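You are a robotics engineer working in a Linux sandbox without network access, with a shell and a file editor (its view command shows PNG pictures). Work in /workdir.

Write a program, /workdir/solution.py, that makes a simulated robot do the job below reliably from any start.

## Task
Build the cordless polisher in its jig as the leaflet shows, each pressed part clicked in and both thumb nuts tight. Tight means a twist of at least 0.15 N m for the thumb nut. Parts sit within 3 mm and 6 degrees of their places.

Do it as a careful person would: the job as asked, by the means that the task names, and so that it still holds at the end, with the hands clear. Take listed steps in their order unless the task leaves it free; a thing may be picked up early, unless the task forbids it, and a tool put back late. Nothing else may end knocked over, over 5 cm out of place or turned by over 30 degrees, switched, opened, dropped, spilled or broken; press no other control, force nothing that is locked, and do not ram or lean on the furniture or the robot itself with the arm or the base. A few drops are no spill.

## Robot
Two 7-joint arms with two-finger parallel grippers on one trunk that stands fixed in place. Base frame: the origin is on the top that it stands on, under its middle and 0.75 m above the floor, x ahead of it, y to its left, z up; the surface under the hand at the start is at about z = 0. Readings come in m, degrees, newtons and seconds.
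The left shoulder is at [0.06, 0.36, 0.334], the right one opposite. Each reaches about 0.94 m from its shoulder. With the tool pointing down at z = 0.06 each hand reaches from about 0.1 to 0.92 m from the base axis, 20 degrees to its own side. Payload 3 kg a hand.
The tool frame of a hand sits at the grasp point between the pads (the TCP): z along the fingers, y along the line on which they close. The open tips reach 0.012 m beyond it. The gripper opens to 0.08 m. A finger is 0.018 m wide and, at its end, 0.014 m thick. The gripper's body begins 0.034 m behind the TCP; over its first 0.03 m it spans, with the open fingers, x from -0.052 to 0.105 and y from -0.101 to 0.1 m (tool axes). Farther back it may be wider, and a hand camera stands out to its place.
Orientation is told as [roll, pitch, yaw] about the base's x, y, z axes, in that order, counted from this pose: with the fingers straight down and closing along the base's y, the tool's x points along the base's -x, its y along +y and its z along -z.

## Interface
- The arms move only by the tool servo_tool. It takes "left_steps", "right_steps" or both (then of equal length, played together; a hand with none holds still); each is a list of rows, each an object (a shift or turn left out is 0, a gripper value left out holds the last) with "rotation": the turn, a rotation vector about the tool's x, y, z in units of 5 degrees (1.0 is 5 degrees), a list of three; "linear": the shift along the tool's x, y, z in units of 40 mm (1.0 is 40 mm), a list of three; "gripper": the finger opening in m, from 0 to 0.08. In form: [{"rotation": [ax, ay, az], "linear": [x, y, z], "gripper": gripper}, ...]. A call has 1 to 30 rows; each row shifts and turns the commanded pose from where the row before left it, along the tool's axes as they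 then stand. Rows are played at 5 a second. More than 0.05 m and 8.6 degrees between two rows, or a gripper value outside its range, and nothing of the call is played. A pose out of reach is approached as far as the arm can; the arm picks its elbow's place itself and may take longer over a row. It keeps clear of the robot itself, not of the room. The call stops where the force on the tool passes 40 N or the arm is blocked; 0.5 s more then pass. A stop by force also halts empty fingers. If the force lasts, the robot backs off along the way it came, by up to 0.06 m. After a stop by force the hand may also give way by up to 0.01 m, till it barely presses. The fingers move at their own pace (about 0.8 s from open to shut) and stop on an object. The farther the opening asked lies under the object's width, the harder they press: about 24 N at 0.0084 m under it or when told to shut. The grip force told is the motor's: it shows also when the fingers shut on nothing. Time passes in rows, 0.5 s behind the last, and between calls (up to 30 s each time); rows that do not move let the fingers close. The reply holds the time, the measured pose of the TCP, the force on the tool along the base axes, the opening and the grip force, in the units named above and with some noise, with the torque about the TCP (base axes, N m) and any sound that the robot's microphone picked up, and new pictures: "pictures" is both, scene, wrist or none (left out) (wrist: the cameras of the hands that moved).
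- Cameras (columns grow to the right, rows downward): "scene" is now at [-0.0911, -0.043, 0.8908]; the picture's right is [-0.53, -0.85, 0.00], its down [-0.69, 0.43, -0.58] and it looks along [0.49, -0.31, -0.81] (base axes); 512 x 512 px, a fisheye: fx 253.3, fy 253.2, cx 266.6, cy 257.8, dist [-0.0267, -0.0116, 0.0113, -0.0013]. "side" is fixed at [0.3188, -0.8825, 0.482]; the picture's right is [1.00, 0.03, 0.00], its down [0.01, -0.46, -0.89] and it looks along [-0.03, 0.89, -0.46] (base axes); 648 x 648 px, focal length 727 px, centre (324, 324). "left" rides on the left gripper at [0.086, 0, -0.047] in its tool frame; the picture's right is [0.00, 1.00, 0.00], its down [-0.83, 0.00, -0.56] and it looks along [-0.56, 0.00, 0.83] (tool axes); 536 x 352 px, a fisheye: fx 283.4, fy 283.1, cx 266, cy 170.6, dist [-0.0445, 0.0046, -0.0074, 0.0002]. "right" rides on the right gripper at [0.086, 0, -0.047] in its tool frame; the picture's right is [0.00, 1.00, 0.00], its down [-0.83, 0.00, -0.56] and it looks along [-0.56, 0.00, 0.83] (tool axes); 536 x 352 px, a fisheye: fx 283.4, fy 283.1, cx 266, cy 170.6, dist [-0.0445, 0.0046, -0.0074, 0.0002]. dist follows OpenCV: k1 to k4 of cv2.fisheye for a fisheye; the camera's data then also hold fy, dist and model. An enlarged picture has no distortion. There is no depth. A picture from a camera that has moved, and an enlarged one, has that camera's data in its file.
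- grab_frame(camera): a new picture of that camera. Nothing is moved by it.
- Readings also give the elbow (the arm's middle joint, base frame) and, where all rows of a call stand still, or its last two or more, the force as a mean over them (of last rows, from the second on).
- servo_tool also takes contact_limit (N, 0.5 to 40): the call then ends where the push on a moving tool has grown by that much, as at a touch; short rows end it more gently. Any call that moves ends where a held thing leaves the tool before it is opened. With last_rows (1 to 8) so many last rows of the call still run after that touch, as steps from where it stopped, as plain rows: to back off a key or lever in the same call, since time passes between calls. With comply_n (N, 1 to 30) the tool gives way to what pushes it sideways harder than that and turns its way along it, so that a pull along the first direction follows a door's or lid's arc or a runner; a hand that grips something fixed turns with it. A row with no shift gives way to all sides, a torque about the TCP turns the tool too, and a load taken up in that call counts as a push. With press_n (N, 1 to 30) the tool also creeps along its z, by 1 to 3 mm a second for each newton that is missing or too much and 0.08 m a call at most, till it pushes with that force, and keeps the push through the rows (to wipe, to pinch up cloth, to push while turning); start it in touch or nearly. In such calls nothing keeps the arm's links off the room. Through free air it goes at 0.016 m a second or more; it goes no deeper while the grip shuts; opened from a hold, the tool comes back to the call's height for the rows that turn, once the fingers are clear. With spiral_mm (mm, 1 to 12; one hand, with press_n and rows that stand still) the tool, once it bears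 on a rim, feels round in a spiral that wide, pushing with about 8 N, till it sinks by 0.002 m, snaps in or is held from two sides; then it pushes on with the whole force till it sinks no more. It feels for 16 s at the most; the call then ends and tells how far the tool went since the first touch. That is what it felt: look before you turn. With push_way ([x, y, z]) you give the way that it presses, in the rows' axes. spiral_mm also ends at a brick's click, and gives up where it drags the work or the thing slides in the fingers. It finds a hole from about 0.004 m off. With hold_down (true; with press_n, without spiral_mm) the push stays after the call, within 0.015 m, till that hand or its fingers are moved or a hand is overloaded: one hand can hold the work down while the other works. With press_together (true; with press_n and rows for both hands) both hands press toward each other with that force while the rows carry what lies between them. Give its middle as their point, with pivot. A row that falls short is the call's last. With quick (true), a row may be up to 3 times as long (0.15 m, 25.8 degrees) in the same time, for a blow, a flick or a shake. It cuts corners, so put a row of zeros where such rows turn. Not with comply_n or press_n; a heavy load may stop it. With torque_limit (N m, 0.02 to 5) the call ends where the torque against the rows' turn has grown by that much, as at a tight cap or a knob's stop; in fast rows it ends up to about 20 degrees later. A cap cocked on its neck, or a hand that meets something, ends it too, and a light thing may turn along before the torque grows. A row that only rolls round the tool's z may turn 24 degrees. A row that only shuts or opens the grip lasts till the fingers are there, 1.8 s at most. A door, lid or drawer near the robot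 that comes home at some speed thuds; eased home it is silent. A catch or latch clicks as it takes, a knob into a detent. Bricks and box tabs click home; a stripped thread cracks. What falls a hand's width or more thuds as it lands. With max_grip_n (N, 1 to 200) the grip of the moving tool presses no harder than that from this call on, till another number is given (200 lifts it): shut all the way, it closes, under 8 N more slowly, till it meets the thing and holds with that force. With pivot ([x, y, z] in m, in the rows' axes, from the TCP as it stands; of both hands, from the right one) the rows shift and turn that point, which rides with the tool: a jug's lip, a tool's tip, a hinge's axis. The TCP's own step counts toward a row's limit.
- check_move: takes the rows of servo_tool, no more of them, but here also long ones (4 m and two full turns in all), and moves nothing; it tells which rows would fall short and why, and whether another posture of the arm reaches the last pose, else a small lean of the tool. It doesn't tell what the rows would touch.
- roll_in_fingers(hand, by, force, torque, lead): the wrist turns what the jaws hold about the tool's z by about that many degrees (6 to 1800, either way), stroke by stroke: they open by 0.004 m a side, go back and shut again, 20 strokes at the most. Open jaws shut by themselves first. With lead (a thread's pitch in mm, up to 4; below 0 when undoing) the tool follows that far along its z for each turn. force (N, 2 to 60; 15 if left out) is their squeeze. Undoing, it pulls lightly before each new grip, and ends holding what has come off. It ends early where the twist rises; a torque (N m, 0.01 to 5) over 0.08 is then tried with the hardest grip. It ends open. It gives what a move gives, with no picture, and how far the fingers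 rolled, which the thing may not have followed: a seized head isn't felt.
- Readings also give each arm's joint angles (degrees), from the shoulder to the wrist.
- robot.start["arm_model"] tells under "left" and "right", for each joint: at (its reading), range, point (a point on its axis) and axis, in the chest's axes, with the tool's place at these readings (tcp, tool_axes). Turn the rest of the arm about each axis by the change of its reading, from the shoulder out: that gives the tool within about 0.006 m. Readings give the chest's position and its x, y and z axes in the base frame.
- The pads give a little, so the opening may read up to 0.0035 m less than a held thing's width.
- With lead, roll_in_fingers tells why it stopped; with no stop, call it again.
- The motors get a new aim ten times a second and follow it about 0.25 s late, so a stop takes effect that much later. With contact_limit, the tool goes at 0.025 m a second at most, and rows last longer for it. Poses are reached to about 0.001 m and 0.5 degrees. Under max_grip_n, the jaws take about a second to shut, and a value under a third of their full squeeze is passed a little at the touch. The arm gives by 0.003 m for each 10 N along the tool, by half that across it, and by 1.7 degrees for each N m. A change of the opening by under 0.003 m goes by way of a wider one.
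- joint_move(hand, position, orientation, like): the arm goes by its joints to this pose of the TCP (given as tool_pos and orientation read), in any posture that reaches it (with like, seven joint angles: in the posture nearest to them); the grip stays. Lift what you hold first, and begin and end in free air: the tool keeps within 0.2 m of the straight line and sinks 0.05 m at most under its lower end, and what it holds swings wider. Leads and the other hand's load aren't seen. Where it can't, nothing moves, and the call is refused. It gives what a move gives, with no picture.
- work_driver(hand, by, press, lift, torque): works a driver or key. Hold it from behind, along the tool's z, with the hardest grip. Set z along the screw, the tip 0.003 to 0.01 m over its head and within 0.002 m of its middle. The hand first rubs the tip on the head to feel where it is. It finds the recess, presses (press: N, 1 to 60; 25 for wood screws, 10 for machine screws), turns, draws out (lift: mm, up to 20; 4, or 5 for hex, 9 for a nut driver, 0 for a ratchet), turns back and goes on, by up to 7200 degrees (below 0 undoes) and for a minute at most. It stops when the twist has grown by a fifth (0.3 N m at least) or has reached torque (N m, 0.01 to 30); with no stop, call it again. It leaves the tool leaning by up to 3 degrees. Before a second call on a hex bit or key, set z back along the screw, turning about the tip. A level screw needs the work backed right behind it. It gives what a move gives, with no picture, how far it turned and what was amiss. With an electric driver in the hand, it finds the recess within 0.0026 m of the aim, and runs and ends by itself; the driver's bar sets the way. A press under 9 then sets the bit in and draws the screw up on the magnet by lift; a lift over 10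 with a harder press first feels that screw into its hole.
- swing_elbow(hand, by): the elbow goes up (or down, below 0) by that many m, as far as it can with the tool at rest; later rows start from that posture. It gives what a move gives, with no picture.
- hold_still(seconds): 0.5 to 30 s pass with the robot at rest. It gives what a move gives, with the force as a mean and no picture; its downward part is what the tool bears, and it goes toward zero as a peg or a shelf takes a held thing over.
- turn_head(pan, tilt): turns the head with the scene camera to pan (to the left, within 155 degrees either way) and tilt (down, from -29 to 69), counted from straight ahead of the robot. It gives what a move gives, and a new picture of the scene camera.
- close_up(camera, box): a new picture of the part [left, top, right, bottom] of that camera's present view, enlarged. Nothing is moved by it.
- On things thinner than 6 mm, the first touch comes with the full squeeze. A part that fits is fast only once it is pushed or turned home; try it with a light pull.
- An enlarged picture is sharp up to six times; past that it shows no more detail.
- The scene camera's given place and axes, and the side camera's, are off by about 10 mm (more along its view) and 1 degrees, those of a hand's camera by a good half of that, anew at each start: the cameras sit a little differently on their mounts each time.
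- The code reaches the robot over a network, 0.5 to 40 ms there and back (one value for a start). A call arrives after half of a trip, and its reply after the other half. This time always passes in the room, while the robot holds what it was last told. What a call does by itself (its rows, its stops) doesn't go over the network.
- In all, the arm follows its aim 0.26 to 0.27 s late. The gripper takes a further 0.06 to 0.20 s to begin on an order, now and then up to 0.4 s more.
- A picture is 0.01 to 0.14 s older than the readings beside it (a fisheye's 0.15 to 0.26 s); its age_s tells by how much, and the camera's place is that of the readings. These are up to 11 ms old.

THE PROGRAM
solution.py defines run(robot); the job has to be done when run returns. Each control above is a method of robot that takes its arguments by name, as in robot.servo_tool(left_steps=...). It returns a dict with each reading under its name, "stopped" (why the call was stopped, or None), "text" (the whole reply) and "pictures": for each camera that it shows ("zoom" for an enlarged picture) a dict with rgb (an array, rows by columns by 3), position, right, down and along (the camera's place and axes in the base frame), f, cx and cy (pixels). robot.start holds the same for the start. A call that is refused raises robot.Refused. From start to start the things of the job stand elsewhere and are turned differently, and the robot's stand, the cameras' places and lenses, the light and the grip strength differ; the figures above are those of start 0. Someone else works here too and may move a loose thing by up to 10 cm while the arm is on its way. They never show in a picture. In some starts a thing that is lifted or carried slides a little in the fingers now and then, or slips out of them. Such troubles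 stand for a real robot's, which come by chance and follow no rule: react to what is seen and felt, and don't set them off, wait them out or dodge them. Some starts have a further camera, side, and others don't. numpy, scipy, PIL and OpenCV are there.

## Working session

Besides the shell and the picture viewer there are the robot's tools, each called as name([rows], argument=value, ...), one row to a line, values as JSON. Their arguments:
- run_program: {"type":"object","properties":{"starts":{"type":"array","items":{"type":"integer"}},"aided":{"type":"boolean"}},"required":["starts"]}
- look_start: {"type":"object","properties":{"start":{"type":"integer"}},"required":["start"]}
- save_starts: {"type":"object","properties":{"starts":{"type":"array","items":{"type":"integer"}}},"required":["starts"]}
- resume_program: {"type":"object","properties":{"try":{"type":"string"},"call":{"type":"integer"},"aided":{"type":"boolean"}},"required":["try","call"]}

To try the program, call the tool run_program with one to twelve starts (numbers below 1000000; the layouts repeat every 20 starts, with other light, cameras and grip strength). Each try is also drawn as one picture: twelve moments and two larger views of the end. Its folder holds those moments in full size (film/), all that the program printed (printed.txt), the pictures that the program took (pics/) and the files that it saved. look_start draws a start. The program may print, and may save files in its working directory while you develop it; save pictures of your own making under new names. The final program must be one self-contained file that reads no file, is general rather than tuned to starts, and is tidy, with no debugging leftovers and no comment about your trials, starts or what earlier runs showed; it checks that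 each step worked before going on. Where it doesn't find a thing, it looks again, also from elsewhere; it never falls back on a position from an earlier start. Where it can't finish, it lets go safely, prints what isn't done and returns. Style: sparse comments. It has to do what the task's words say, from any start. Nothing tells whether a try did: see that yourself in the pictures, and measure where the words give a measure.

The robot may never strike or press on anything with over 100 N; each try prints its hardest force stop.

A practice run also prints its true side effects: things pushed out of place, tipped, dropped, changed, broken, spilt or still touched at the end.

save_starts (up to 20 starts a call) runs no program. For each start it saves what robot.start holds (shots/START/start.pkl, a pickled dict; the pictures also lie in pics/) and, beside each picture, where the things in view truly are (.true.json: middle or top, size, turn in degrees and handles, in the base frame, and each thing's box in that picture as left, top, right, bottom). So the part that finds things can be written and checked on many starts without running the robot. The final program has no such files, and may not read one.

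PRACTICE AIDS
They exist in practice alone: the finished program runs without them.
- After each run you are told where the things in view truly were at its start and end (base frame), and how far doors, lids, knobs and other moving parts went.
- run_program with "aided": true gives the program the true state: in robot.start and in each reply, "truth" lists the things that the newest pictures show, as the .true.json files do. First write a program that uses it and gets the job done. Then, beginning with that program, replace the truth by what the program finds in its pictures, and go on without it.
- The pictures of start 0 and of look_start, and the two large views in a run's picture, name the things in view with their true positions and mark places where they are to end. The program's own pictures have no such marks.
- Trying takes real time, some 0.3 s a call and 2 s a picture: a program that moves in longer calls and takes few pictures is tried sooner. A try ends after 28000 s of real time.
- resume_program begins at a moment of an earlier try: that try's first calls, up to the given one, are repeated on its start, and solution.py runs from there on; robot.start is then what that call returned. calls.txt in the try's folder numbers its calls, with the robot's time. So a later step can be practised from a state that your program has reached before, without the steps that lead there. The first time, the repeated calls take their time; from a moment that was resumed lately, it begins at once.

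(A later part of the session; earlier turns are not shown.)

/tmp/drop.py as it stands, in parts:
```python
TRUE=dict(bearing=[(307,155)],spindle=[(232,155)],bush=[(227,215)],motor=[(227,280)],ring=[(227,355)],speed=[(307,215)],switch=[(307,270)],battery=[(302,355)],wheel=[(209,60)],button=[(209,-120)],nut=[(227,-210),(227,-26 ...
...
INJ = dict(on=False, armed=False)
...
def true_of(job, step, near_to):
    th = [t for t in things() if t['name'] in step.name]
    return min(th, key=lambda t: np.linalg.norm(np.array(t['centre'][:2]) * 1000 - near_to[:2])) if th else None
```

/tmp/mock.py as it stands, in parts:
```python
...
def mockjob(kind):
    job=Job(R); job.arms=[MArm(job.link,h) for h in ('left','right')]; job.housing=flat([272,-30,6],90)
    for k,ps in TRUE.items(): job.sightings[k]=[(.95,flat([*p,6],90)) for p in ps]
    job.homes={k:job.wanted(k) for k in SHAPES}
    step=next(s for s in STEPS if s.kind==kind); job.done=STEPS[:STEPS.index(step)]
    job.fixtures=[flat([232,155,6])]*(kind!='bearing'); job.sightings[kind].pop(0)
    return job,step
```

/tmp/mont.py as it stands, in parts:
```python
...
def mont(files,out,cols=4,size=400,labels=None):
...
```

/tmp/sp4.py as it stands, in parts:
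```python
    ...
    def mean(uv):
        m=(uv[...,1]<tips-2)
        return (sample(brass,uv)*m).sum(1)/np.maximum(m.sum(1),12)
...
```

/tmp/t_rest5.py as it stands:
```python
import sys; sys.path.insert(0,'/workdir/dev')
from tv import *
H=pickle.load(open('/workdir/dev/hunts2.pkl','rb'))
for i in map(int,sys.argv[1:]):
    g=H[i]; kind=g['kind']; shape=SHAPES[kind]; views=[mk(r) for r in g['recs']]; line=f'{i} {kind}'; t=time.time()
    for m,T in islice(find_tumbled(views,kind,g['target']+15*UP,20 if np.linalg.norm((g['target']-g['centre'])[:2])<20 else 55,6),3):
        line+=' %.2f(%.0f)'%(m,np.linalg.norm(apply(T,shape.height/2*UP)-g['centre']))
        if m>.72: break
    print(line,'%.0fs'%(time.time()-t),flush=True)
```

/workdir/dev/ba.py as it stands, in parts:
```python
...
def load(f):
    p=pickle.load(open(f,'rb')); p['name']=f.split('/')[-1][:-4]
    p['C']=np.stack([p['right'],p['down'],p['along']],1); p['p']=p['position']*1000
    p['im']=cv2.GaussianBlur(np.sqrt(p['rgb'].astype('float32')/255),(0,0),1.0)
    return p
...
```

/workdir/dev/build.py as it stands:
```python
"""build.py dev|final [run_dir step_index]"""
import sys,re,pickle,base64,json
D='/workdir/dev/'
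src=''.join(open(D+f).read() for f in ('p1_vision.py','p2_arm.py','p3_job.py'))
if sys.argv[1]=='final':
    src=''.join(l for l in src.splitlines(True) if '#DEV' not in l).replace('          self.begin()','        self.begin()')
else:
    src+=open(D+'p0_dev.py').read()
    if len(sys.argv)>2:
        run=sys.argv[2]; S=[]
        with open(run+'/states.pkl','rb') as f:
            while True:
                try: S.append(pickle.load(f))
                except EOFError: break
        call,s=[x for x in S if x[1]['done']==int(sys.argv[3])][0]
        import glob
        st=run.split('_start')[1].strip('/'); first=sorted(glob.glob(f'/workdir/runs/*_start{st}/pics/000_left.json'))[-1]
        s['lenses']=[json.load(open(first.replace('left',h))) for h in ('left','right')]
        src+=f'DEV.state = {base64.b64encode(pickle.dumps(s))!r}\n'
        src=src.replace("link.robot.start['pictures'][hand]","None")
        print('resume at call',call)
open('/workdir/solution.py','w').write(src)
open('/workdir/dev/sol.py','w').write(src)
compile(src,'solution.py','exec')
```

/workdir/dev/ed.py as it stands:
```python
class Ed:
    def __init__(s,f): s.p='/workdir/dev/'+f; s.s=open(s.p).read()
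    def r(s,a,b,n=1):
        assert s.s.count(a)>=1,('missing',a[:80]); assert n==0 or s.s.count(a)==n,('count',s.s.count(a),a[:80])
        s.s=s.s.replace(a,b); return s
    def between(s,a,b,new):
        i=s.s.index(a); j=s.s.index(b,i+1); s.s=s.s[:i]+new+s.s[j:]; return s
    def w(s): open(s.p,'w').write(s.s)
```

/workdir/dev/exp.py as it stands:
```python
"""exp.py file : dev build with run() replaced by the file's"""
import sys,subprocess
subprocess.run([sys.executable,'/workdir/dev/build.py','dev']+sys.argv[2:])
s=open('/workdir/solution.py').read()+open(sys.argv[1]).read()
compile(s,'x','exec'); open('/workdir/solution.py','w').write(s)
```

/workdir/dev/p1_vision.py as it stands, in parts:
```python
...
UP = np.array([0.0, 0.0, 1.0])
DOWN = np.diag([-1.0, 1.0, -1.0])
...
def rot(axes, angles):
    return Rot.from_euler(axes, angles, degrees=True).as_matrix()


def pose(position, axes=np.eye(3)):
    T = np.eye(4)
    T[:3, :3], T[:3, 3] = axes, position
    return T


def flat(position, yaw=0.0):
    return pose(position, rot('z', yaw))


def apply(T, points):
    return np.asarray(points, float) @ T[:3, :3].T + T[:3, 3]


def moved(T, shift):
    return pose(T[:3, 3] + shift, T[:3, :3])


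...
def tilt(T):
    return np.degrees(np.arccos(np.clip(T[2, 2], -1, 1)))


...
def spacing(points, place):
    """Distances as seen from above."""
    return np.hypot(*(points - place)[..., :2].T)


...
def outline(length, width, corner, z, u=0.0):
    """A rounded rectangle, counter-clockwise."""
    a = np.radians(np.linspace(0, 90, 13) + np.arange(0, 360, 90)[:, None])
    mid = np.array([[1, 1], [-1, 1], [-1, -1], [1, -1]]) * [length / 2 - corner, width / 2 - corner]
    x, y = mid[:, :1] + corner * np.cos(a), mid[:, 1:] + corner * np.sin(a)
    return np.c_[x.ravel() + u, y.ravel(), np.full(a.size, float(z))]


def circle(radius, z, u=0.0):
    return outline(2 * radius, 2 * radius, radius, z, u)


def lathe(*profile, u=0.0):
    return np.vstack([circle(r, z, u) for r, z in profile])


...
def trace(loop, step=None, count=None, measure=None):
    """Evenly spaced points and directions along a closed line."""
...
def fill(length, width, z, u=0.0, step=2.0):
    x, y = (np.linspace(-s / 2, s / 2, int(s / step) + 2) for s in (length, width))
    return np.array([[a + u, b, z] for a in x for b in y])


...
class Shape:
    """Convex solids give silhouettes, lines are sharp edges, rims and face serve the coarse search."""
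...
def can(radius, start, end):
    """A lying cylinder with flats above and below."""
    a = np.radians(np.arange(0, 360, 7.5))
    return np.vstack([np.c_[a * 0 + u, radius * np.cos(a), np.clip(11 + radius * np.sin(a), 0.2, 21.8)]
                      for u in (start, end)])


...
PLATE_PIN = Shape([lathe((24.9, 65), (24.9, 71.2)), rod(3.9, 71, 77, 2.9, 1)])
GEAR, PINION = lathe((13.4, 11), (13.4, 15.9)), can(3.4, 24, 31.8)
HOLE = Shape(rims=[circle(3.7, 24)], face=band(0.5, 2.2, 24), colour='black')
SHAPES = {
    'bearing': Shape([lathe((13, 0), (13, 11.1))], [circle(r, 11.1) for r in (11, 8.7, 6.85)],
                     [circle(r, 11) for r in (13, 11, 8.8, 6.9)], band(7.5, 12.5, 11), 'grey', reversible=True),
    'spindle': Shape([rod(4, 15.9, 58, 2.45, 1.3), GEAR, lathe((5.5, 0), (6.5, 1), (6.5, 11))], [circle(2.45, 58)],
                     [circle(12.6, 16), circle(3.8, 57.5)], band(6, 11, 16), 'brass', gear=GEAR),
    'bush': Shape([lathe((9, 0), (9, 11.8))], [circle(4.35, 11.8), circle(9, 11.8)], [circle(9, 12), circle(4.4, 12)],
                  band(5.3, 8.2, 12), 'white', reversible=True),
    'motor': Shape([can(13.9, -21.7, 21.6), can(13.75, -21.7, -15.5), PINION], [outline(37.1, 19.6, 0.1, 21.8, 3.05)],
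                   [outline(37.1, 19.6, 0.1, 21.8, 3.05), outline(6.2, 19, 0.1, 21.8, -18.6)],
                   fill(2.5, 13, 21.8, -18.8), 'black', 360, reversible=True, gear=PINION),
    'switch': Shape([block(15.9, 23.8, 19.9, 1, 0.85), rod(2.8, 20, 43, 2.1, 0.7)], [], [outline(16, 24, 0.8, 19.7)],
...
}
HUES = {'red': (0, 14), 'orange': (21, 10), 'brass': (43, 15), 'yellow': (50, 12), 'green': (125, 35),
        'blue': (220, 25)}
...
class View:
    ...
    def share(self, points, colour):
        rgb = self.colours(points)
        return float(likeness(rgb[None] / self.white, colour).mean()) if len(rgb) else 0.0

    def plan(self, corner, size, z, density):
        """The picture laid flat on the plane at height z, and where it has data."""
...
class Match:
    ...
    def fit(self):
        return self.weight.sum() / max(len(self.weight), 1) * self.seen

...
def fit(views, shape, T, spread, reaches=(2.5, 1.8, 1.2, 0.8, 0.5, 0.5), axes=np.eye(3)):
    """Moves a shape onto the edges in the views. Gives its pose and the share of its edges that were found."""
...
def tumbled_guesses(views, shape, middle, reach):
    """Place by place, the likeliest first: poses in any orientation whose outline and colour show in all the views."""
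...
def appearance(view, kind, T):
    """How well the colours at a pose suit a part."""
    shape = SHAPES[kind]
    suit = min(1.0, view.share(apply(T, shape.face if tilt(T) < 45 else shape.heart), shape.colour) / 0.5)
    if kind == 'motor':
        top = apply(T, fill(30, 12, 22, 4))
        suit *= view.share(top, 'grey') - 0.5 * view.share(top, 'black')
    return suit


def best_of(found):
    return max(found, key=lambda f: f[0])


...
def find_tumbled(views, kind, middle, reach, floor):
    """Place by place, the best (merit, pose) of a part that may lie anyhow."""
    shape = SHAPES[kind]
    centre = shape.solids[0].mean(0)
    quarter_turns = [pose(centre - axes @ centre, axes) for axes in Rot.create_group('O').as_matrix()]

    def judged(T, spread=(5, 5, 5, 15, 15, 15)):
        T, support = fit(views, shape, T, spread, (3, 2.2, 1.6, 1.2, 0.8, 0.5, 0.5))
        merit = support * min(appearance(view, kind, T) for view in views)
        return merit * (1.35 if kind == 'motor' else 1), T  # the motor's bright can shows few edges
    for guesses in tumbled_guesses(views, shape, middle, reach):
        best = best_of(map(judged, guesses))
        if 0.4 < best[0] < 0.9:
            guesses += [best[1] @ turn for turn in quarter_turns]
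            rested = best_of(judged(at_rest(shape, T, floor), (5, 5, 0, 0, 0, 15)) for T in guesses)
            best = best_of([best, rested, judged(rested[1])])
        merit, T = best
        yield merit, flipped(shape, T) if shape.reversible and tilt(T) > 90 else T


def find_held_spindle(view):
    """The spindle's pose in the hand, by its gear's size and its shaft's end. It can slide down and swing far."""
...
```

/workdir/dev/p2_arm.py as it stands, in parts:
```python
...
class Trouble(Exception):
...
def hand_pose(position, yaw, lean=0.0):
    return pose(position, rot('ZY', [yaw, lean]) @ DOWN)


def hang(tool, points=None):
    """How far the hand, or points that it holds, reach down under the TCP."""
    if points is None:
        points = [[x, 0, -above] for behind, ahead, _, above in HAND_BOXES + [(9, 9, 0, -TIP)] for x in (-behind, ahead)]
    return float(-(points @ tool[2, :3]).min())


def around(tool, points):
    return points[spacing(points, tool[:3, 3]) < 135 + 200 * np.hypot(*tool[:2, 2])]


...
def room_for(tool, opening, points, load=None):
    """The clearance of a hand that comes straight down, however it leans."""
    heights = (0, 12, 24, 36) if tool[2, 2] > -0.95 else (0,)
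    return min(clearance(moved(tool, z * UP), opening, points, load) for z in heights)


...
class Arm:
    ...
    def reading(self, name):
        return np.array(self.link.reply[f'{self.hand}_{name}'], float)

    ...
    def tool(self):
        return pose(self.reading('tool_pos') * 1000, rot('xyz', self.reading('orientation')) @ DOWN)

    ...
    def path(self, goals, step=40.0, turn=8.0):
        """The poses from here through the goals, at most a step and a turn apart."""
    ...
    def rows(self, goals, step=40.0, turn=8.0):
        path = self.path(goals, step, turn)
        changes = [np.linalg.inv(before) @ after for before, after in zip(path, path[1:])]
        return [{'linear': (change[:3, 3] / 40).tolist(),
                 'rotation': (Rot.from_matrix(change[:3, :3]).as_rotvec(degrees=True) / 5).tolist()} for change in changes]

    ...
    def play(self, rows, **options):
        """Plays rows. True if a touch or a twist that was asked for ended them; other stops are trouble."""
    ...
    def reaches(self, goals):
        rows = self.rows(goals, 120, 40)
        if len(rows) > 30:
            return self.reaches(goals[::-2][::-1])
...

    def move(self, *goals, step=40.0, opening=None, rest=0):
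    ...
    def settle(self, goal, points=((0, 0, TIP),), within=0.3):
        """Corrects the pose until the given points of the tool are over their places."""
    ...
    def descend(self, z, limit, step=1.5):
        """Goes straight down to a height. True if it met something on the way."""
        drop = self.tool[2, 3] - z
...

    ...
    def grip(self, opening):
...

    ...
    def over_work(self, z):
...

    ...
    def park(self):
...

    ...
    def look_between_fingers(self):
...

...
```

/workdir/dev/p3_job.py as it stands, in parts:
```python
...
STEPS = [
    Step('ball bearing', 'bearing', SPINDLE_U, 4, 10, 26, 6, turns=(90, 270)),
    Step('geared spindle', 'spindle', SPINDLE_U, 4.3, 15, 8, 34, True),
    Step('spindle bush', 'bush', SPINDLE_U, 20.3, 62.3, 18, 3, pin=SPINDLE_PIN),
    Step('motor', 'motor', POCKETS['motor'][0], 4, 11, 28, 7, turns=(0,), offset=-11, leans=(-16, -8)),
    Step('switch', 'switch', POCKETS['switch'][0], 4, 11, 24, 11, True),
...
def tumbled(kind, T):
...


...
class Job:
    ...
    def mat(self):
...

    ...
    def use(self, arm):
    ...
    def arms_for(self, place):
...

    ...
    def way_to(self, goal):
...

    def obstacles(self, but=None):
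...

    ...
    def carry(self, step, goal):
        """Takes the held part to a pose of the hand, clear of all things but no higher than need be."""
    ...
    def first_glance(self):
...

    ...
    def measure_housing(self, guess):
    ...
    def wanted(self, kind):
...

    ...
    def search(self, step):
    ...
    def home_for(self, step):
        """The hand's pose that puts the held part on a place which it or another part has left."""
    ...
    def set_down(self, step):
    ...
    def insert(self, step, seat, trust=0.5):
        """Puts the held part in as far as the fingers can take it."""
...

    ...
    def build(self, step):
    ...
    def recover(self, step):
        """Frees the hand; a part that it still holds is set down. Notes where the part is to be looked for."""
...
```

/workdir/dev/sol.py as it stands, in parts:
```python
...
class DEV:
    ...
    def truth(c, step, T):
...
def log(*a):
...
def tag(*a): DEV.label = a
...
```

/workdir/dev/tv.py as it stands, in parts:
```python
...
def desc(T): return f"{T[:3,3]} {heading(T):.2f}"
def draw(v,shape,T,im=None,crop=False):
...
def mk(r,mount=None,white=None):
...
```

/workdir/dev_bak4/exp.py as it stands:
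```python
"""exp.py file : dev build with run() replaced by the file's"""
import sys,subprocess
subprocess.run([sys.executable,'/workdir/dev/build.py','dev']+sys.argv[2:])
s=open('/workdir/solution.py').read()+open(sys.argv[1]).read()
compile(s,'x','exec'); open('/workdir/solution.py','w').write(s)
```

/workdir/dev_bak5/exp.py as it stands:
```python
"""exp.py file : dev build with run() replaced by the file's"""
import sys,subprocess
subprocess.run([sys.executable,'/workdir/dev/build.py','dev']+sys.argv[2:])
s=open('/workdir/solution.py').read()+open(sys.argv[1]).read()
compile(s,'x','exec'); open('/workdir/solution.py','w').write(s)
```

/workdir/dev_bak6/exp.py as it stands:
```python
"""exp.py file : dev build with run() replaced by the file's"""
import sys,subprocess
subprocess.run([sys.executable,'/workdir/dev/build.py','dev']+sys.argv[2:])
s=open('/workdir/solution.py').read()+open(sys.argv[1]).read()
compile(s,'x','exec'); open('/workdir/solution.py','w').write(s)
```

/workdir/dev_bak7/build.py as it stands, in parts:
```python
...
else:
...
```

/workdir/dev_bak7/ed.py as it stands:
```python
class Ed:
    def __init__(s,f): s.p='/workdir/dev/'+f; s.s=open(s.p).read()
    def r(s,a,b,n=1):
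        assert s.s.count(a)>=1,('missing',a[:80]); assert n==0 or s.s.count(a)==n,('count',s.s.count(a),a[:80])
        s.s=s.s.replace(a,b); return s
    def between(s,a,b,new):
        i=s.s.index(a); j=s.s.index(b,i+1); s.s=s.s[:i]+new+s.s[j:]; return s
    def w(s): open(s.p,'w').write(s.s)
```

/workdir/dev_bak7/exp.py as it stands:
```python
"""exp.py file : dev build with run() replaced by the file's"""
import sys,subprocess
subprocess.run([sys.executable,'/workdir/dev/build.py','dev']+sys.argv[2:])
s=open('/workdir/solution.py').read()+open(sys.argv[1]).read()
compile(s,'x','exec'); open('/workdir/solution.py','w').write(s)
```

View /tmp/m.png

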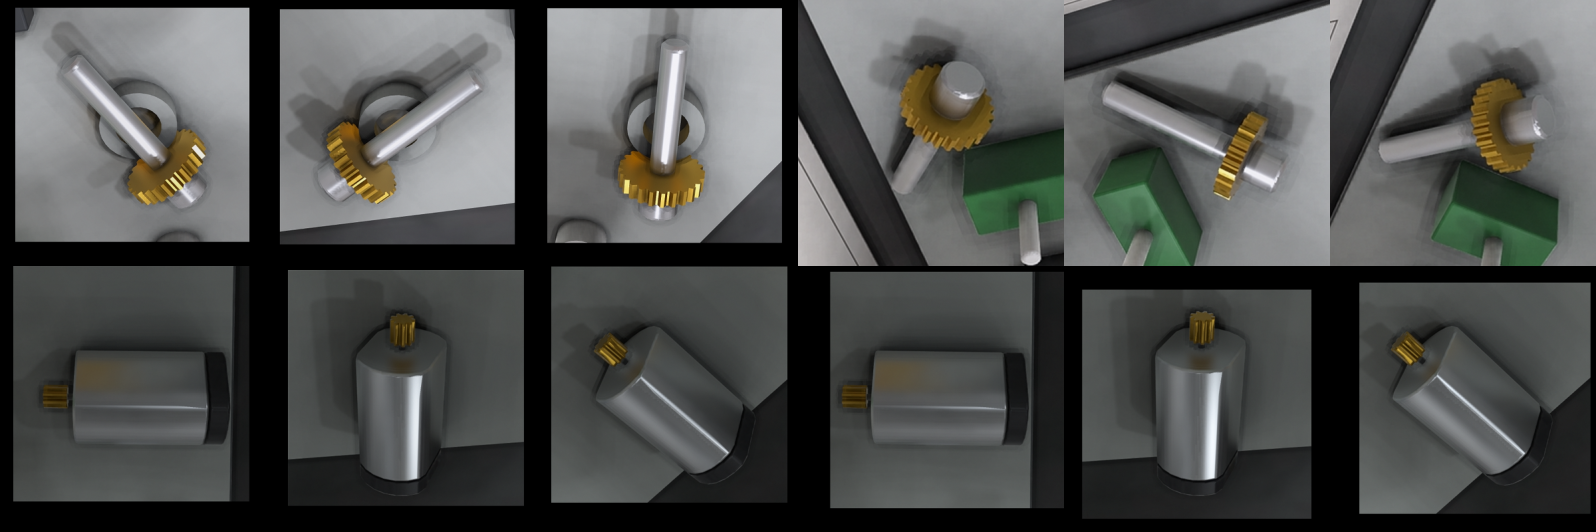

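```bash
cd /workdir/dev; cat > /tmp/mo1.py <<'E'
import sys; sys.path.insert(0,'/workdir/dev')
from tv import *
H=pickle.load(open('/workdir/dev/hunts2.pkl','rb')); shape=SHAPES['motor']; ims=[]
for i in (25,28):
    g=H[i]; views=[mk(r) for r in g['recs']]; out=[]
    for yaw,roll in product((80,90,100,260,270,280),(-112,-68,68,112)):
        A=rot('ZX',[yaw,roll]); T=pose(g['centre']-A@[5,0,11],A)
        T,s=fit(views,shape,T,(5,5,5,15,15,15),(3,2.2,1.6,1.2,.8,.5,.5)); out.append((s,T))
    s,T=best_of(out); print(i,round(s,2),desc(T),tilt(T),apply(T,[5,0,11])-g['centre'])
    for v in views:
        top=apply(T,fill(30,12,22,4))
        print('  app %.2f'%appearance(v,'motor',T),'cap %.2f'%v.share(apply(T,shape.heart),'black'),'grey %.2f black %.2f'%(v.share(top,'grey'),v.share(top,'black')),'pinion %.2f'%v.share(apply(T,fill(5,3,11,28,1)),'brass'), v.white)
        ims.append(draw(v,shape,T,crop=True))
    for gs in islice(tumbled_guesses(views,shape,g['target']+15*UP,20),2):
        print('   guesses',[(int(np.linalg.norm(apply(G,[0,0,11])-apply(T,[0,0,11]))),int(np.degrees(np.arccos(np.clip(G[:3,0]@T[:3,0],-1,1)))),int(np.degrees(np.arccos(np.clip(abs(G[:3,2]@T[:3,2]),-1,1))))) for G in gs])
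mont(ims,'/tmp/m.png',6,266)
E
timeout 200 python /tmp/mo1.py
```

```text
25 0.14 [212.02 231.07  26.86] -85.51 111.91818206956358 [0.58 0.93 2.69]
  app 0.46 cap 0.33 grey 0.83 black 0.27 pinion 0.00 [0.41 0.43 0.42]
  app 0.52 cap 0.55 grey 0.87 black 0.69 pinion 0.00 [0.41 0.43 0.42]
  app 0.52 cap 0.31 grey 1.00 black 0.30 pinion 0.00 [0.41 0.43 0.42]
   guesses [(24, 87, 84), (17, 124, 89), (24, 93, 84), (17, 115, 89), (21, 96, 65), (17, 115, 78), (18, 125, 84), (16, 92, 74), (28, 82, 84), (21, 64, 89)]
   guesses [(11, 114, 89), (9, 96, 65), (8, 107, 64), (13, 102, 89), (13, 96, 54), (10, 93, 75), (13, 102, 84), (7, 110, 65), (10, 92, 74), (7, 105, 71)]
28 0.11 [211.48 221.14  26.79] 80.69 112.89554247588495 [ 0.25 -1.8   2.25]
  app 0.68 cap 0.91 grey 0.82 black 0.29 pinion 0.00 [0.41 0.43 0.42]
  app 0.36 cap 0.27 grey 0.91 black 0.47 pinion 0.00 [0.41 0.43 0.42]
  app 0.83 cap 0.51 grey 1.00 black 0.35 pinion 0.00 [0.41 0.43 0.42]
   guesses [(7, 72, 77), (5, 79, 83), (6, 73, 86), (8, 79, 81), (7, 75, 84), (7, 63, 70), (7, 75, 78), (5, 78, 80), (7, 73, 65), (9, 67, 85)]
   guesses [(11, 73, 65), (13, 75, 78), (13, 72, 77), (21, 104, 81), (15, 54, 78), (16, 79, 83), (10, 79, 78), (18, 49, 78), (10, 79, 83), (14, 86, 85)]
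```

View /tmp/m.png

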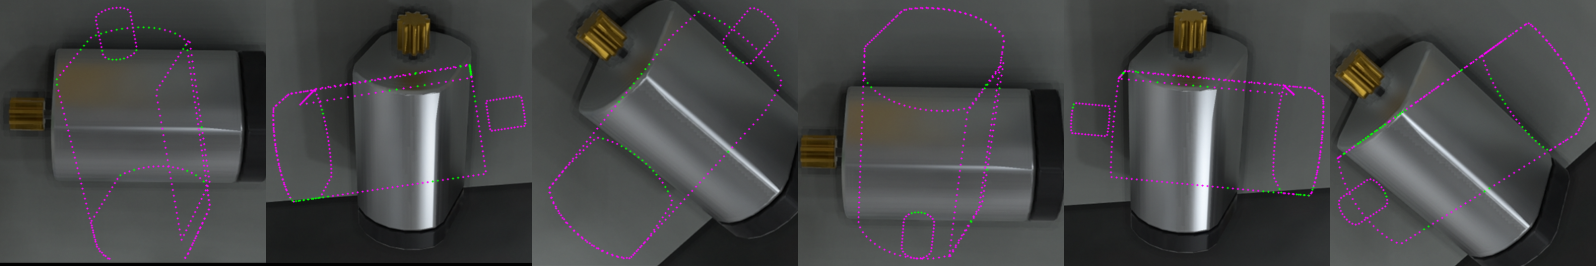

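```bash
cd /workdir/dev; sed -i 's/(80,90,100,260,270,280)/(-10,0,10,170,180,190)/' /tmp/mo1.py; timeout 200 python /tmp/mo1.py
```

```text
25 0.67 [217.92 236.02  15.41] -5.43 67.06698360940193 [-0.02 -0.54 -0.36]
  app 0.70 cap 1.00 grey 0.88 black 0.37 pinion 1.00 [0.41 0.43 0.42]
  app 0.00 cap 0.00 grey 1.00 black 0.88 pinion 1.00 [0.41 0.43 0.42]
  app 0.61 cap 0.48 grey 1.00 black 0.72 pinion 1.00 [0.41 0.43 0.42]
   guesses [(21, 130, 36), (12, 84, 60), (21, 150, 36), (12, 64, 60), (20, 158, 70), (12, 75, 51), (13, 68, 76), (11, 13, 80), (23, 110, 36), (21, 115, 60)]
   guesses [(10, 163, 60), (10, 158, 70), (6, 167, 11), (11, 172, 60), (7, 157, 25), (7, 171, 29), (8, 169, 36), (9, 143, 70), (6, 13, 80), (5, 174, 74)]
28 0.62 [218.17 236.01  15.51] -6.10 66.48906111122491 [ 0.02 -0.55 -0.05]
  app 0.78 cap 1.00 grey 0.88 black 0.20 pinion 1.00 [0.41 0.43 0.42]
  app 0.00 cap 0.00 grey 1.00 black 0.76 pinion 1.00 [0.41 0.43 0.42]
  app 0.61 cap 0.42 grey 1.00 black 0.53 pinion 1.00 [0.41 0.43 0.42]
   guesses [(3, 27, 33), (5, 9, 29), (6, 33, 76), (5, 30, 36), (6, 19, 64), (8, 41, 58), (6, 26, 61), (5, 13, 17), (8, 14, 81), (9, 31, 84)]
   guesses [(6, 14, 81), (8, 26, 61), (8, 27, 33), (17, 129, 36), (8, 65, 61), (11, 9, 29), (8, 164, 61), (11, 85, 61), (5, 10, 9), (7, 20, 84)]
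```

View /tmp/m.png

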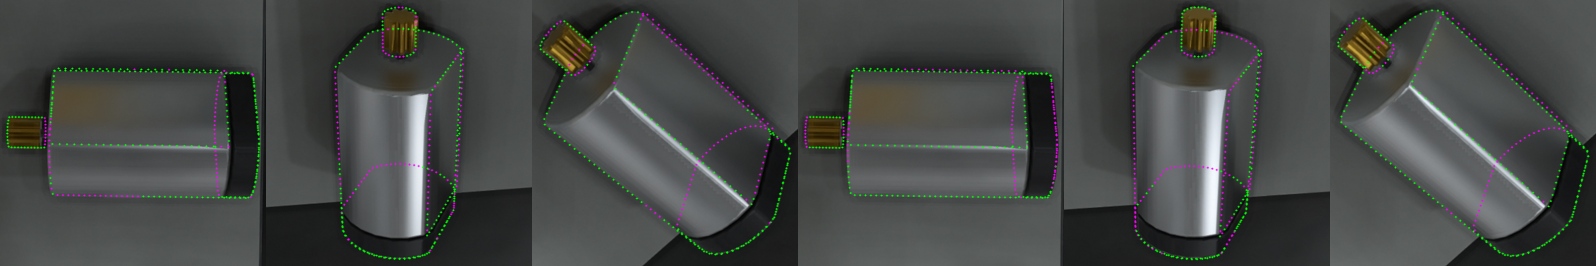

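```bash
cd /workdir/dev; cat > /tmp/e3.py <<'E'
from ed import Ed
e=Ed('p1_vision.py')
e.r("HUES = {","TUMBLED_MOTOR = Shape(SHAPES['motor'].solids, SHAPES['motor'].rims_z, face=fill(5, 3, 14.4, 28), colour='brass', period=360,\n                      reversible=True)\nHUES = {".replace("SHAPES['motor'].rims_z","[MOTOR_FLAT]"))
e.r("GEAR, PINION = lathe((13.4, 11), (13.4, 15.9)), can(3.4, 24, 31.8)\n","GEAR, PINION = lathe((13.4, 11), (13.4, 15.9)), can(3.4, 24, 31.8)\nMOTOR_FLAT = outline(37.1, 19.6, 0.1, 21.8, 3.05)\n")
e.r("""PINION], [outline(37.1, 19.6, 0.1, 21.8, 3.05)],
                   [outline(37.1, 19.6, 0.1, 21.8, 3.05), outline(6.2, 19, 0.1, 21.8, -18.6)],
""","""PINION], [MOTOR_FLAT],
                   [MOTOR_FLAT, outline(6.2, 19, 0.1, 21.8, -18.6)],
""")
e.r("""    shape = SHAPES[kind]
    centre = shape.solids[0].mean(0)
""","""    shape = TUMBLED_MOTOR if kind == 'motor' else SHAPES[kind]
    centre = shape.solids[0].mean(0)
""")
e.between("        merit = support * min(appearance(view, kind, T) for view in views)\n        return merit * (1.35","    for guesses in tumbled","""        if kind == 'motor':  # its bright can shows few edges, and hides either end from some sides
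            return 1.3 * support * np.median([view.share(apply(T, shape.heart), 'brass') for view in views]), T
        return (1.15 if kind == 'spindle' else 1) * support * min(appearance(view, kind, T) for view in views), T
""")
e.w()
E
PYTHONPATH=. python /tmp/e3.py; (timeout 250 python /tmp/t_rest5.py 24 25 26 &  timeout 250 python /tmp/t_rest5.py 27 28 18; wait); python - <<'E'
import pickle
for f in ('hunts','hunts2'):
    print([(i,g['run'],g['kind'],g['tilt']) for i,g in enumerate(pickle.load(open(f'/workdir/dev/{f}.pkl','rb'))) if g['kind'] in('motor',)])
E
```

```text
24 motor 0.63(8) 0.73(5) 52s
27 motor 0.41(10) 0.31(19) 0.36(8) 62s
25 motor 0.78(5) 35s
26 motor 0.80(5) 35s
28 motor 0.70(5) 0.72(5) 0.71(5) 74s
18 spindle 0.65(9) 0.64(9) 0.63(9) 29s
[]
[(24, '035_start6', 'motor', 68), (25, '035_start6', 'motor', 68), (26, '035_start6', 'motor', 68), (27, '035_start6', 'motor', 68), (28, '035_start6', 'motor', 68)]
```

```bash
cd /workdir/dev; cat > /tmp/e4.py <<'E'
from ed import Ed
Ed('p1_vision.py').r("return 1.3 * support","return 1.4 * support").w()
e=Ed('p3_job.py')
# grasps along the spindle
e.r("""        waist = apply(T, (core.min(0) + core.max(0)) / 2)
        top = body[:, 2].max() if shape.period else waist[2] + abs(T[2, 2]) * np.ptp(core[:, 2]) / 2
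        floor = np.clip(body[:, 2].min(), self.mat - 6, self.mat)
        for yaw in range(0, 360, 5 if shape.period or abs(T[2, 2]) < 0.7 else 15):
""","""        floor = np.clip(body[:, 2].min(), self.mat - 6, self.mat)
        stretches = [(core, 0, 0)]
        if step.kind == 'spindle':
            stretches += [(core, -7, 1), (core, 10, 2), (GEAR, 0, 25), (shape.solids[2], -5, 25)]
        for (core, along, worse), yaw in product(stretches, range(0, 360, 5 if shape.period or abs(T[2, 2]) < 0.7 else 15)):
            waist = apply(T, (core.min(0) + core.max(0)) / 2 + along * UP)
            top = body[:, 2].max() if shape.period else waist[2] + min(abs(T[2, 2]) * np.ptp(core[:, 2]) / 2, 15)
""")
e.r("yield max(left, 5) / 3 + abs(lean) / 12 + 25 * cant + lift / 4 + shallow / 2, tool, np.ptp(extent), True",
    "cost = max(left, 5) / 3 + abs(lean) / 12 + 25 * cant + lift / 4 + shallow / 2 + worse\n                    yield cost, tool, np.ptp(extent), True")
e.r("""            free = spacing(points, home[:3, 3]).min() > radius + 2 or step.kind == 'spindle'
            choice = free and self.plan(step, home)
""","""            choice = spacing(points, home[:3, 3]).min() > radius + 2 and self.plan(step, home)
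""")
e.r("""            if left < max(now - 55, 30) and drop < 16:
                yield max(left - max(now - 90, 15), 0) / 2.5""","""            if left < max(now - 55, easy + 15) and drop < (1 if step.kind == 'spindle' else 16):
                yield max(left - max(now - 90, easy), 0) / 2.5""")
e.r("""        for lean in range(-30, 71, 5):
""","""        easy = 26 if step.kind == 'spindle' else 15
        for lean in range(-30, 71, 5):
""")
e.r("""            if stance not in refused and room_for(goal, arm.gap + 12, around(goal, points), load) > 3:
                if arm.reaches(self.way_to(goal) + [moved(goal, [-5, 0, -3])]):""","""            end = moved(goal, self.drag(step, goal))
            if stance not in refused and all(room_for(T, arm.gap + 12, around(T, points), load) > 3 for T in (goal, end)):
                if arm.reaches(self.way_to(goal) + [moved(T, [-5, 0, -3]) for T in (goal, end)]):""")
e.r("""    def righting_pose(self, step):""","""    def drag(self, step, tool):
        \"\"\"The hand's level shift that draws a leaning spindle upright while its foot stays on the mat.\"\"\"
        T = tool @ self.held
        if step.kind != 'spindle' or tilt(T) > 45:
            return np.zeros(3)
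        return -T[:3, 2] * [1, 1, 0] * (np.linalg.inv(self.held)[2, 3] + 6)

    def righting_pose(self, step):""")
e.between("    def set_down(self, step):","    # -------------------------------------------------------- putting in","""    def set_down(self, step):
        arm = self.arm
        if step.kind == 'spindle' and not tumbled(step.kind, arm.tool @ self.held):
            self.held = self.spindle_hold()
        righting = step.kind == 'spindle' or tumbled(step.kind, arm.tool @ self.held)
        goal = None if righting else self.home_for(step)
        goal = self.righting_pose(step) if goal is None else goal
        if goal is None:
            return
        self.carry(step, moved(goal, 20 * UP))
        arm.settle(moved(goal, 20 * UP), within=0.3 + righting)
        arm.descend(max(goal[2, 3] - 8, self.mat + hang(goal) + 1), 4, 3)
        log('   set down', (arm.tool - goal)[:3, 3], arm.reading('force'))  #DEV
        if np.linalg.norm(self.drag(step, goal)) > 4:
            arm.sweep(self.drag(step, goal))
            log('   swept', (arm.tool - goal)[:3, 3], self.drag(step, goal), arm.gap)  #DEV

""")
e.r("""    def check_hold(self, step, trust=0.5):""","""    def spindle_hold(self):
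        tag('hold', 'spindle', self.held)  #DEV
        held, merit = find_held_spindle(self.arm.look_between_fingers())
        log('   spindle hold', round(merit, 2), held[:3, 3], '%.0f' % np.degrees(np.arctan2(-held[0, 2], -held[2, 2])), DEV.truth(STEPS[1], self.arm.tool @ held))  #DEV
        return held if merit > 0.45 else self.held

    def check_hold(self, step, trust=0.5):""")
e.r("""        tag('hold', step.kind, self.held)  #DEV
        view, shape = self.arm.look_between""","""        if step.kind == 'spindle':
            held = self.spindle_hold()
            if tilt(DOWN @ held[:3, :3]) > 9:
                raise Trouble(f'the {step.name} has turned in the fingers')
            if trust == 1 or abs(held - self.held)[2, 3] > 4:
                self.held = pose(held[:3, 3], self.held[:3, :3])
            return
        tag('hold', step.kind, self.held)  #DEV
        view, shape = self.arm.look_between""")
e.r("elif self.setbacks < 2 and step.kind != 'spindle' and (support","elif self.setbacks < 2 and (support")
e.w()
e=Ed('p2_arm.py')
e.r("""    def rise(self, z""","""    def sweep(self, shift):
        \"\"\"Moves sideways, pressing down lightly, with a grip so slack that what is held can turn in it.\"\"\"
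        try:
            self.play([{'gripper': 0}, {}, {}], max_grip_n=4)
            self.play([{}] * 2 + self.rows([moved(self.tool, shift)], 2), press_n=3, push_way=(-self.tool[2, :3]).tolist())
        finally:
            self.play([{'gripper': (self.gap + 12) / 1000}], max_grip_n=200)

    def rise(self, z""")
e.w()
E
PYTHONPATH=. python /tmp/e4.py; python build.py dev; cat /tmp/mock.py /tmp/t_plan.py
```

```text
import sys,os,time; os.chdir('/tmp'); sys.path.insert(0,'/workdir/dev')
import sol; from sol import *
sol.log=lambda *a: print('     ',*a)
TRUE=dict(bearing=[(307,155)],spindle=[(232,155)],bush=[(227,215)],motor=[(227,280)],ring=[(227,355)],speed=[(307,215)],switch=[(307,270)],battery=[(302,355)],wheel=[(209,60)],button=[(209,-120)],nut=[(227,-210),(227,-265)],plate=[(230,-345)],pad=[(230,-430)],lid=[(316,-327)])
class R: start=dict(pictures=dict(left=None,right=None))
class MArm(Arm):
    tool=None; gap=20
    def reaches(self,goals): return all(330<np.hypot(*(apply(T,[0,0,-210])[:2]-self.foot))<800 for T in goals[-1:])
def mockjob(kind):
    job=Job(R); job.arms=[MArm(job.link,h) for h in ('left','right')]; job.housing=flat([272,-30,6],90)
    for k,ps in TRUE.items(): job.sightings[k]=[(.95,flat([*p,6],90)) for p in ps]
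    job.homes={k:job.wanted(k) for k in SHAPES}
    step=next(s for s in STEPS if s.kind==kind); job.done=STEPS[:STEPS.index(step)]
    job.fixtures=[flat([232,155,6])]*(kind!='bearing'); job.sightings[kind].pop(0)
    return job,step
exec(open('/tmp/mock.py').read())
import pickle
G=pickle.load(open('/workdir/dev/drops.pkl','rb')); TR=pickle.load(open('/workdir/dev/drops_T.pkl','rb'))
for i,T in sorted(TR.items()):
    k=G[i]['kind']; sh=SHAPES[k]
    if sh.reversible and tilt(T)>90: T=flipped(sh,T)
    if not tumbled(k,T): continue
    job,step=mockjob(k); print(i,k,T[:3,3].round(),round(tilt(T)))
    for arm in job.arms_for(T[:3,3]):
        job.arm=arm; arm.tool=arm.over_work(200); t0=time.time(); ch=job.plan(step,T); t1=time.time()
        if ch:
            arm.tool=ch[0]; arm.gap=ch[1]-12; job.held=np.linalg.inv(ch[0])@T; g=job.righting_pose(step); print('      ',arm.hand,'%.1fs %.1fs'%(t1-t0,time.time()-t1),'' if g is not None else 'NO SPOT'); break
    else: print('      NO GRASP')
```

```bash
cd /workdir/dev; cat > /tmp/e5.py <<'E'
from ed import Ed
e=Ed('p3_job.py')
e.r("waist[2] + min(abs(T[2, 2]) * np.ptp(core[:, 2]) / 2, 15)","waist[2] + abs(T[2, 2]) * np.ptp(core[:, 2]) / 2")
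e.r("(shape.solids[2], -5, 25)","(shape.solids[2], -7, 25)")
e.r("""                if tips < top - 3.5 and apply(np.linalg.inv(tool), body)[:, 2].min() > -30:
""","""                if step.kind == 'spindle' and core is not GEAR and abs(apply(np.linalg.inv(tool) @ T, GEAR)[:, 0]).min() < 10:
                    continue
                if tips < top - 3.5 and apply(np.linalg.inv(tool), body)[:, 2].min() > -30:
""")
e.r("""            self.fixtures += [T] * (step.kind == 'spindle')
""","")
e.r("""        for kind, known in self.sightings.items():
            del known""","""        self.fixtures = self.wanted('spindle')  # its holder
        for kind, known in self.sightings.items():
            del known""")
e.w()
E
PYTHONPATH=. python /tmp/e5.py; python build.py dev; cat > /tmp/t_plan2.py <<'E'
exec(open('/tmp/mock.py').read())
rng=np.random.default_rng(1); n=0
while n<14:
    job,step=mockjob('spindle')
    A=rot('ZY',[rng.uniform(0,360),102.6]); T=pose(np.r_[rng.uniform(205,335),rng.uniform(60,200),6+13.1]-A@[0,0,15.9],A)
    pts=job.obstacles(); body=np.vstack([apply(T,trace(circle(r,z),count=12)[:,:3]) for r,z in [(4,z) for z in range(18,58,4)]+[(13.4,11),(13.4,16),(6.5,0),(6.5,5)]])
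    d=min(spacing(pts,b).min() for b in body)
    if d<2.5: continue
    n+=1; print(n,T[:3,3].round(),'gap %.0f'%d)
    for arm in job.arms_for(T[:3,3]):
        job.arm=arm; arm.tool=arm.over_work(200); t0=time.time(); ch=job.plan(step,T); t1=time.time()
        if ch:
            arm.tool=ch[0]; arm.gap=ch[1]-12; job.held=np.linalg.inv(ch[0])@T; g=job.righting_pose(step); print('      ',arm.hand,'at %.0f'%np.linalg.inv(job.held)[2,3],'%.1fs %.1fs'%(t1-t0,time.time()-t1),'' if g is not None else 'NO SPOT'); break
    else: print('      NO GRASP')
E
timeout 250 python /tmp/t_plan2.py
```

```text
1 [288. 133.  23.] gap 7
         plan [190. -25.] [323.19 138.88  22.36] True 22.1 tried 0 room 10.1
         righting [307.   159.    43.59] [174.55  55.  ] left 23 drop 0 refused 0
       right at 35 9.8s 0.4s 
2 [237. 112.  23.] gap 11
         plan [-15. -25.] [193.33 124.86  22.36] True 23.2 tried 0 room 8.6
         righting [307.   159.    53.28] [214.55  60.  ] left 18 drop 0 refused 0
       right at 45 9.6s 0.2s 
3 [271. 182.  23.] gap 10
         plan [100.  15.] [262.49 227.08  24.61] True 16.7 tried 0 room 1.0
         righting [293.   159.    24.59] [215.82  15.  ] left 103 drop 0 refused 0
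       right at 44 6.4s 0.2s 
4 [284. 139.  23.] gap 6
         plan [165. -25.] [319.17 130.86  22.36] True 22.8 tried 0 room 6.7
         righting [307.   159.    43.58] [174.55  55.  ] left 23 drop 0 refused 0
       right at 35 10.8s 0.4s 
5 [274. 173.  23.] gap 9
         plan [200. -10.] [272.57 173.18  25.9 ] True 27.4 tried 0 room 7.7
         righting [279.   173.    25.87] [137.66 -10.  ] left 103 drop 0 refused 0
       right at -2 10.7s 0.3s 
6 [302. 143.  23.] gap 19
         plan [235. -10.] [323.83 172.13  27.08] True 23.2 tried 0 room 7.3
         righting [307.   159.    43.93] [174.55  55.  ] left 38 drop -0 refused 1
       right at 34 10.5s 0.5s 
7 [309. 138.  23.] gap 17
         plan [130. -25.] [332.17 110.34  22.36] True 22.0 tried 0 room 6.6
         righting [307.   159.    43.59] [174.55  55.  ] left 23 drop -0 refused 0
       right at 35 7.1s 0.3s 
8 [317. 115.  23.] gap 3
         plan [ 80. -20.] [316.71 116.16  25.9 ] True 21.1 tried 0 room 1.6
         righting [293.   159.    25.87] [-24.18 -20.  ] left 103 drop 0 refused 0
       right at -2 8.1s 0.5s 
9 [277. 186.  23.] gap 5
         plan [190. -10.] [275.8  185.92  28.9 ] True 27.2 tried 0 room 7.3
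         righting [279.   173.    28.87] [137.66 -10.  ] left 103 drop 0 refused 0
       right at -3 10.6s 0.3s 
10 [313. 166.  23.] gap 33
         plan [120. -25.] [329.68 134.27  22.36] True 23.6 tried 0 room 12.0
         righting [307.   159.    43.57] [174.55  55.  ] left 23 drop 0 refused 0
       right at 35 6.5s 0.3s 
11 [234. 130.  23.] gap 10
         plan [ 65. -25.] [216.66  87.51  22.36] True 18.7 tried 0 room 0.9
         righting [307.   159.    53.22] [194.55  60.  ] left 18 drop 0 refused 0
       right at 45 9.9s 0.4s 
12 [277. 185.  23.] gap 19
         plan [130. -25.] [300.97 158.21  22.36] True 23.5 tried 0 room 11.3
         righting [307.   159.    43.57] [174.55  55.  ] left 23 drop 0 refused 0
       right at 35 7.5s 0.4s 
13 [227. 127.  23.] gap 8
         plan [ 70. -25.] [211.77  84.06  22.36] True 22.9 tried 0 room 3.2
         righting [307.   159.    53.28] [214.55  60.  ] left 18 drop 0 refused 0
       right at 45 9.4s 0.2s 
14 [327. 170.  23.] gap 20
         plan [ 30. -25.] [296.57 151.09  22.36] True 22.8 tried 0 room 7.0
         righting [307.   159.    43.58] [174.55  55.  ] left 23 drop -0 refused 0
       right at 35 10.6s 0.3s 
```

```bash
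cd /workdir/dev; cat /tmp/drop.py > /tmp/x3.py; cat >> /tmp/x3.py <<'E'

def right_begin(job):
    for arm in job.arms: arm.rise(420)
    job.arms[1].park()
    guess = job.first_glance()
    for arm in job.arms:
        job.use(arm); job.measure_housing(guess if job.housing is None else job.housing)
    for k, ps in TRUE.items():
        job.sightings[k] = [(0.95, flat([*p, job.mat], 90)) for p in ps]
    job.homes = {kind: job.wanted(kind) for kind in SHAPES}; job.fixtures = job.wanted('spindle')
def do(job, step, until):
    job.setbacks = 0; log('==', step.name, 'call', DEV.count)
    while step not in job.done and DEV.t < until and job.setbacks < 10:
        try: job.build(step)
        except Trouble as t:
            log('TROUBLE', t); job.recover(step); job.setbacks += 5 if isinstance(t, Lost) else 1
            job.link('grab_frame', camera='scene'); t = true_of(job, step, job.arm.tool[:3, 3])
            if t: log('   TRUE', np.array(t['centre']) * 1000, 'tilt', t['tilt'])
_leads = Job.leads
Job.leads = lambda self, step, place: islice(_leads(self, step, place), 3)
def run(robot):
    import os, re
    job = Job(robot); right_begin(job)
    n = int(re.search(r'start(\d+)', os.getcwd())[1]); INJ['rng'] = np.random.default_rng(n + 100)
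    do(job, STEPS[0], 400); step = STEPS[1]; k = n % 12
    if k < 9:
        if k < 5: INJ['armed'] = True
        else:
            job.pick(step); arm = job.arm; arm.move(moved(arm.tool, [0, 0, 25]), step=8)
            rng = INJ['rng']; at = np.array([[265, 140], [275, 180], [250, 115], [300, 130]][k - 5] + [job.mat + 62.])
            arm.move(hand_pose(at, [120, 200, 160, 60][k - 5], [25, 25, -25, 25][k - 5]), step=15, rest=2); arm.grip(30)
            job.lost, job.held = arm.tool[:3, 3], None; job.recover(step)
    else:
        _pick = Job.pick
        def pick(self, step):
            Job.pick = _pick
            depth = [16, 8, 6][k - 9]; step.tip = 58 - depth; _pick(self, step); step.tip = 34
            self.held = moved(self.held, [0, 0, depth - 24]); arm = self.arm; here = moved(arm.tool, [20, -10, 30]); yaw = 160
            arm.move(moved(arm.tool, [0, 0, 25]), step=8)
            if depth < 10:
                arm.move(hand_pose(here[:3, 3] + [0, 0, 25], yaw, 50 if depth == 6 else -35), rest=2)
                arm.play([{'gripper': 0}] + [{}] * 12, max_grip_n=1); arm.play([{'gripper': 0}, {}, {}], max_grip_n=200)
                arm.move(hand_pose(here[:3, 3], yaw))
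        Job.pick = pick
    do(job, step, 480)
    log('RESULT', step in job.done, 'setbacks', job.setbacks)
    job.arm.rise(250)
E
python exp.py /tmp/x3.py
```

```text
(no output)
```

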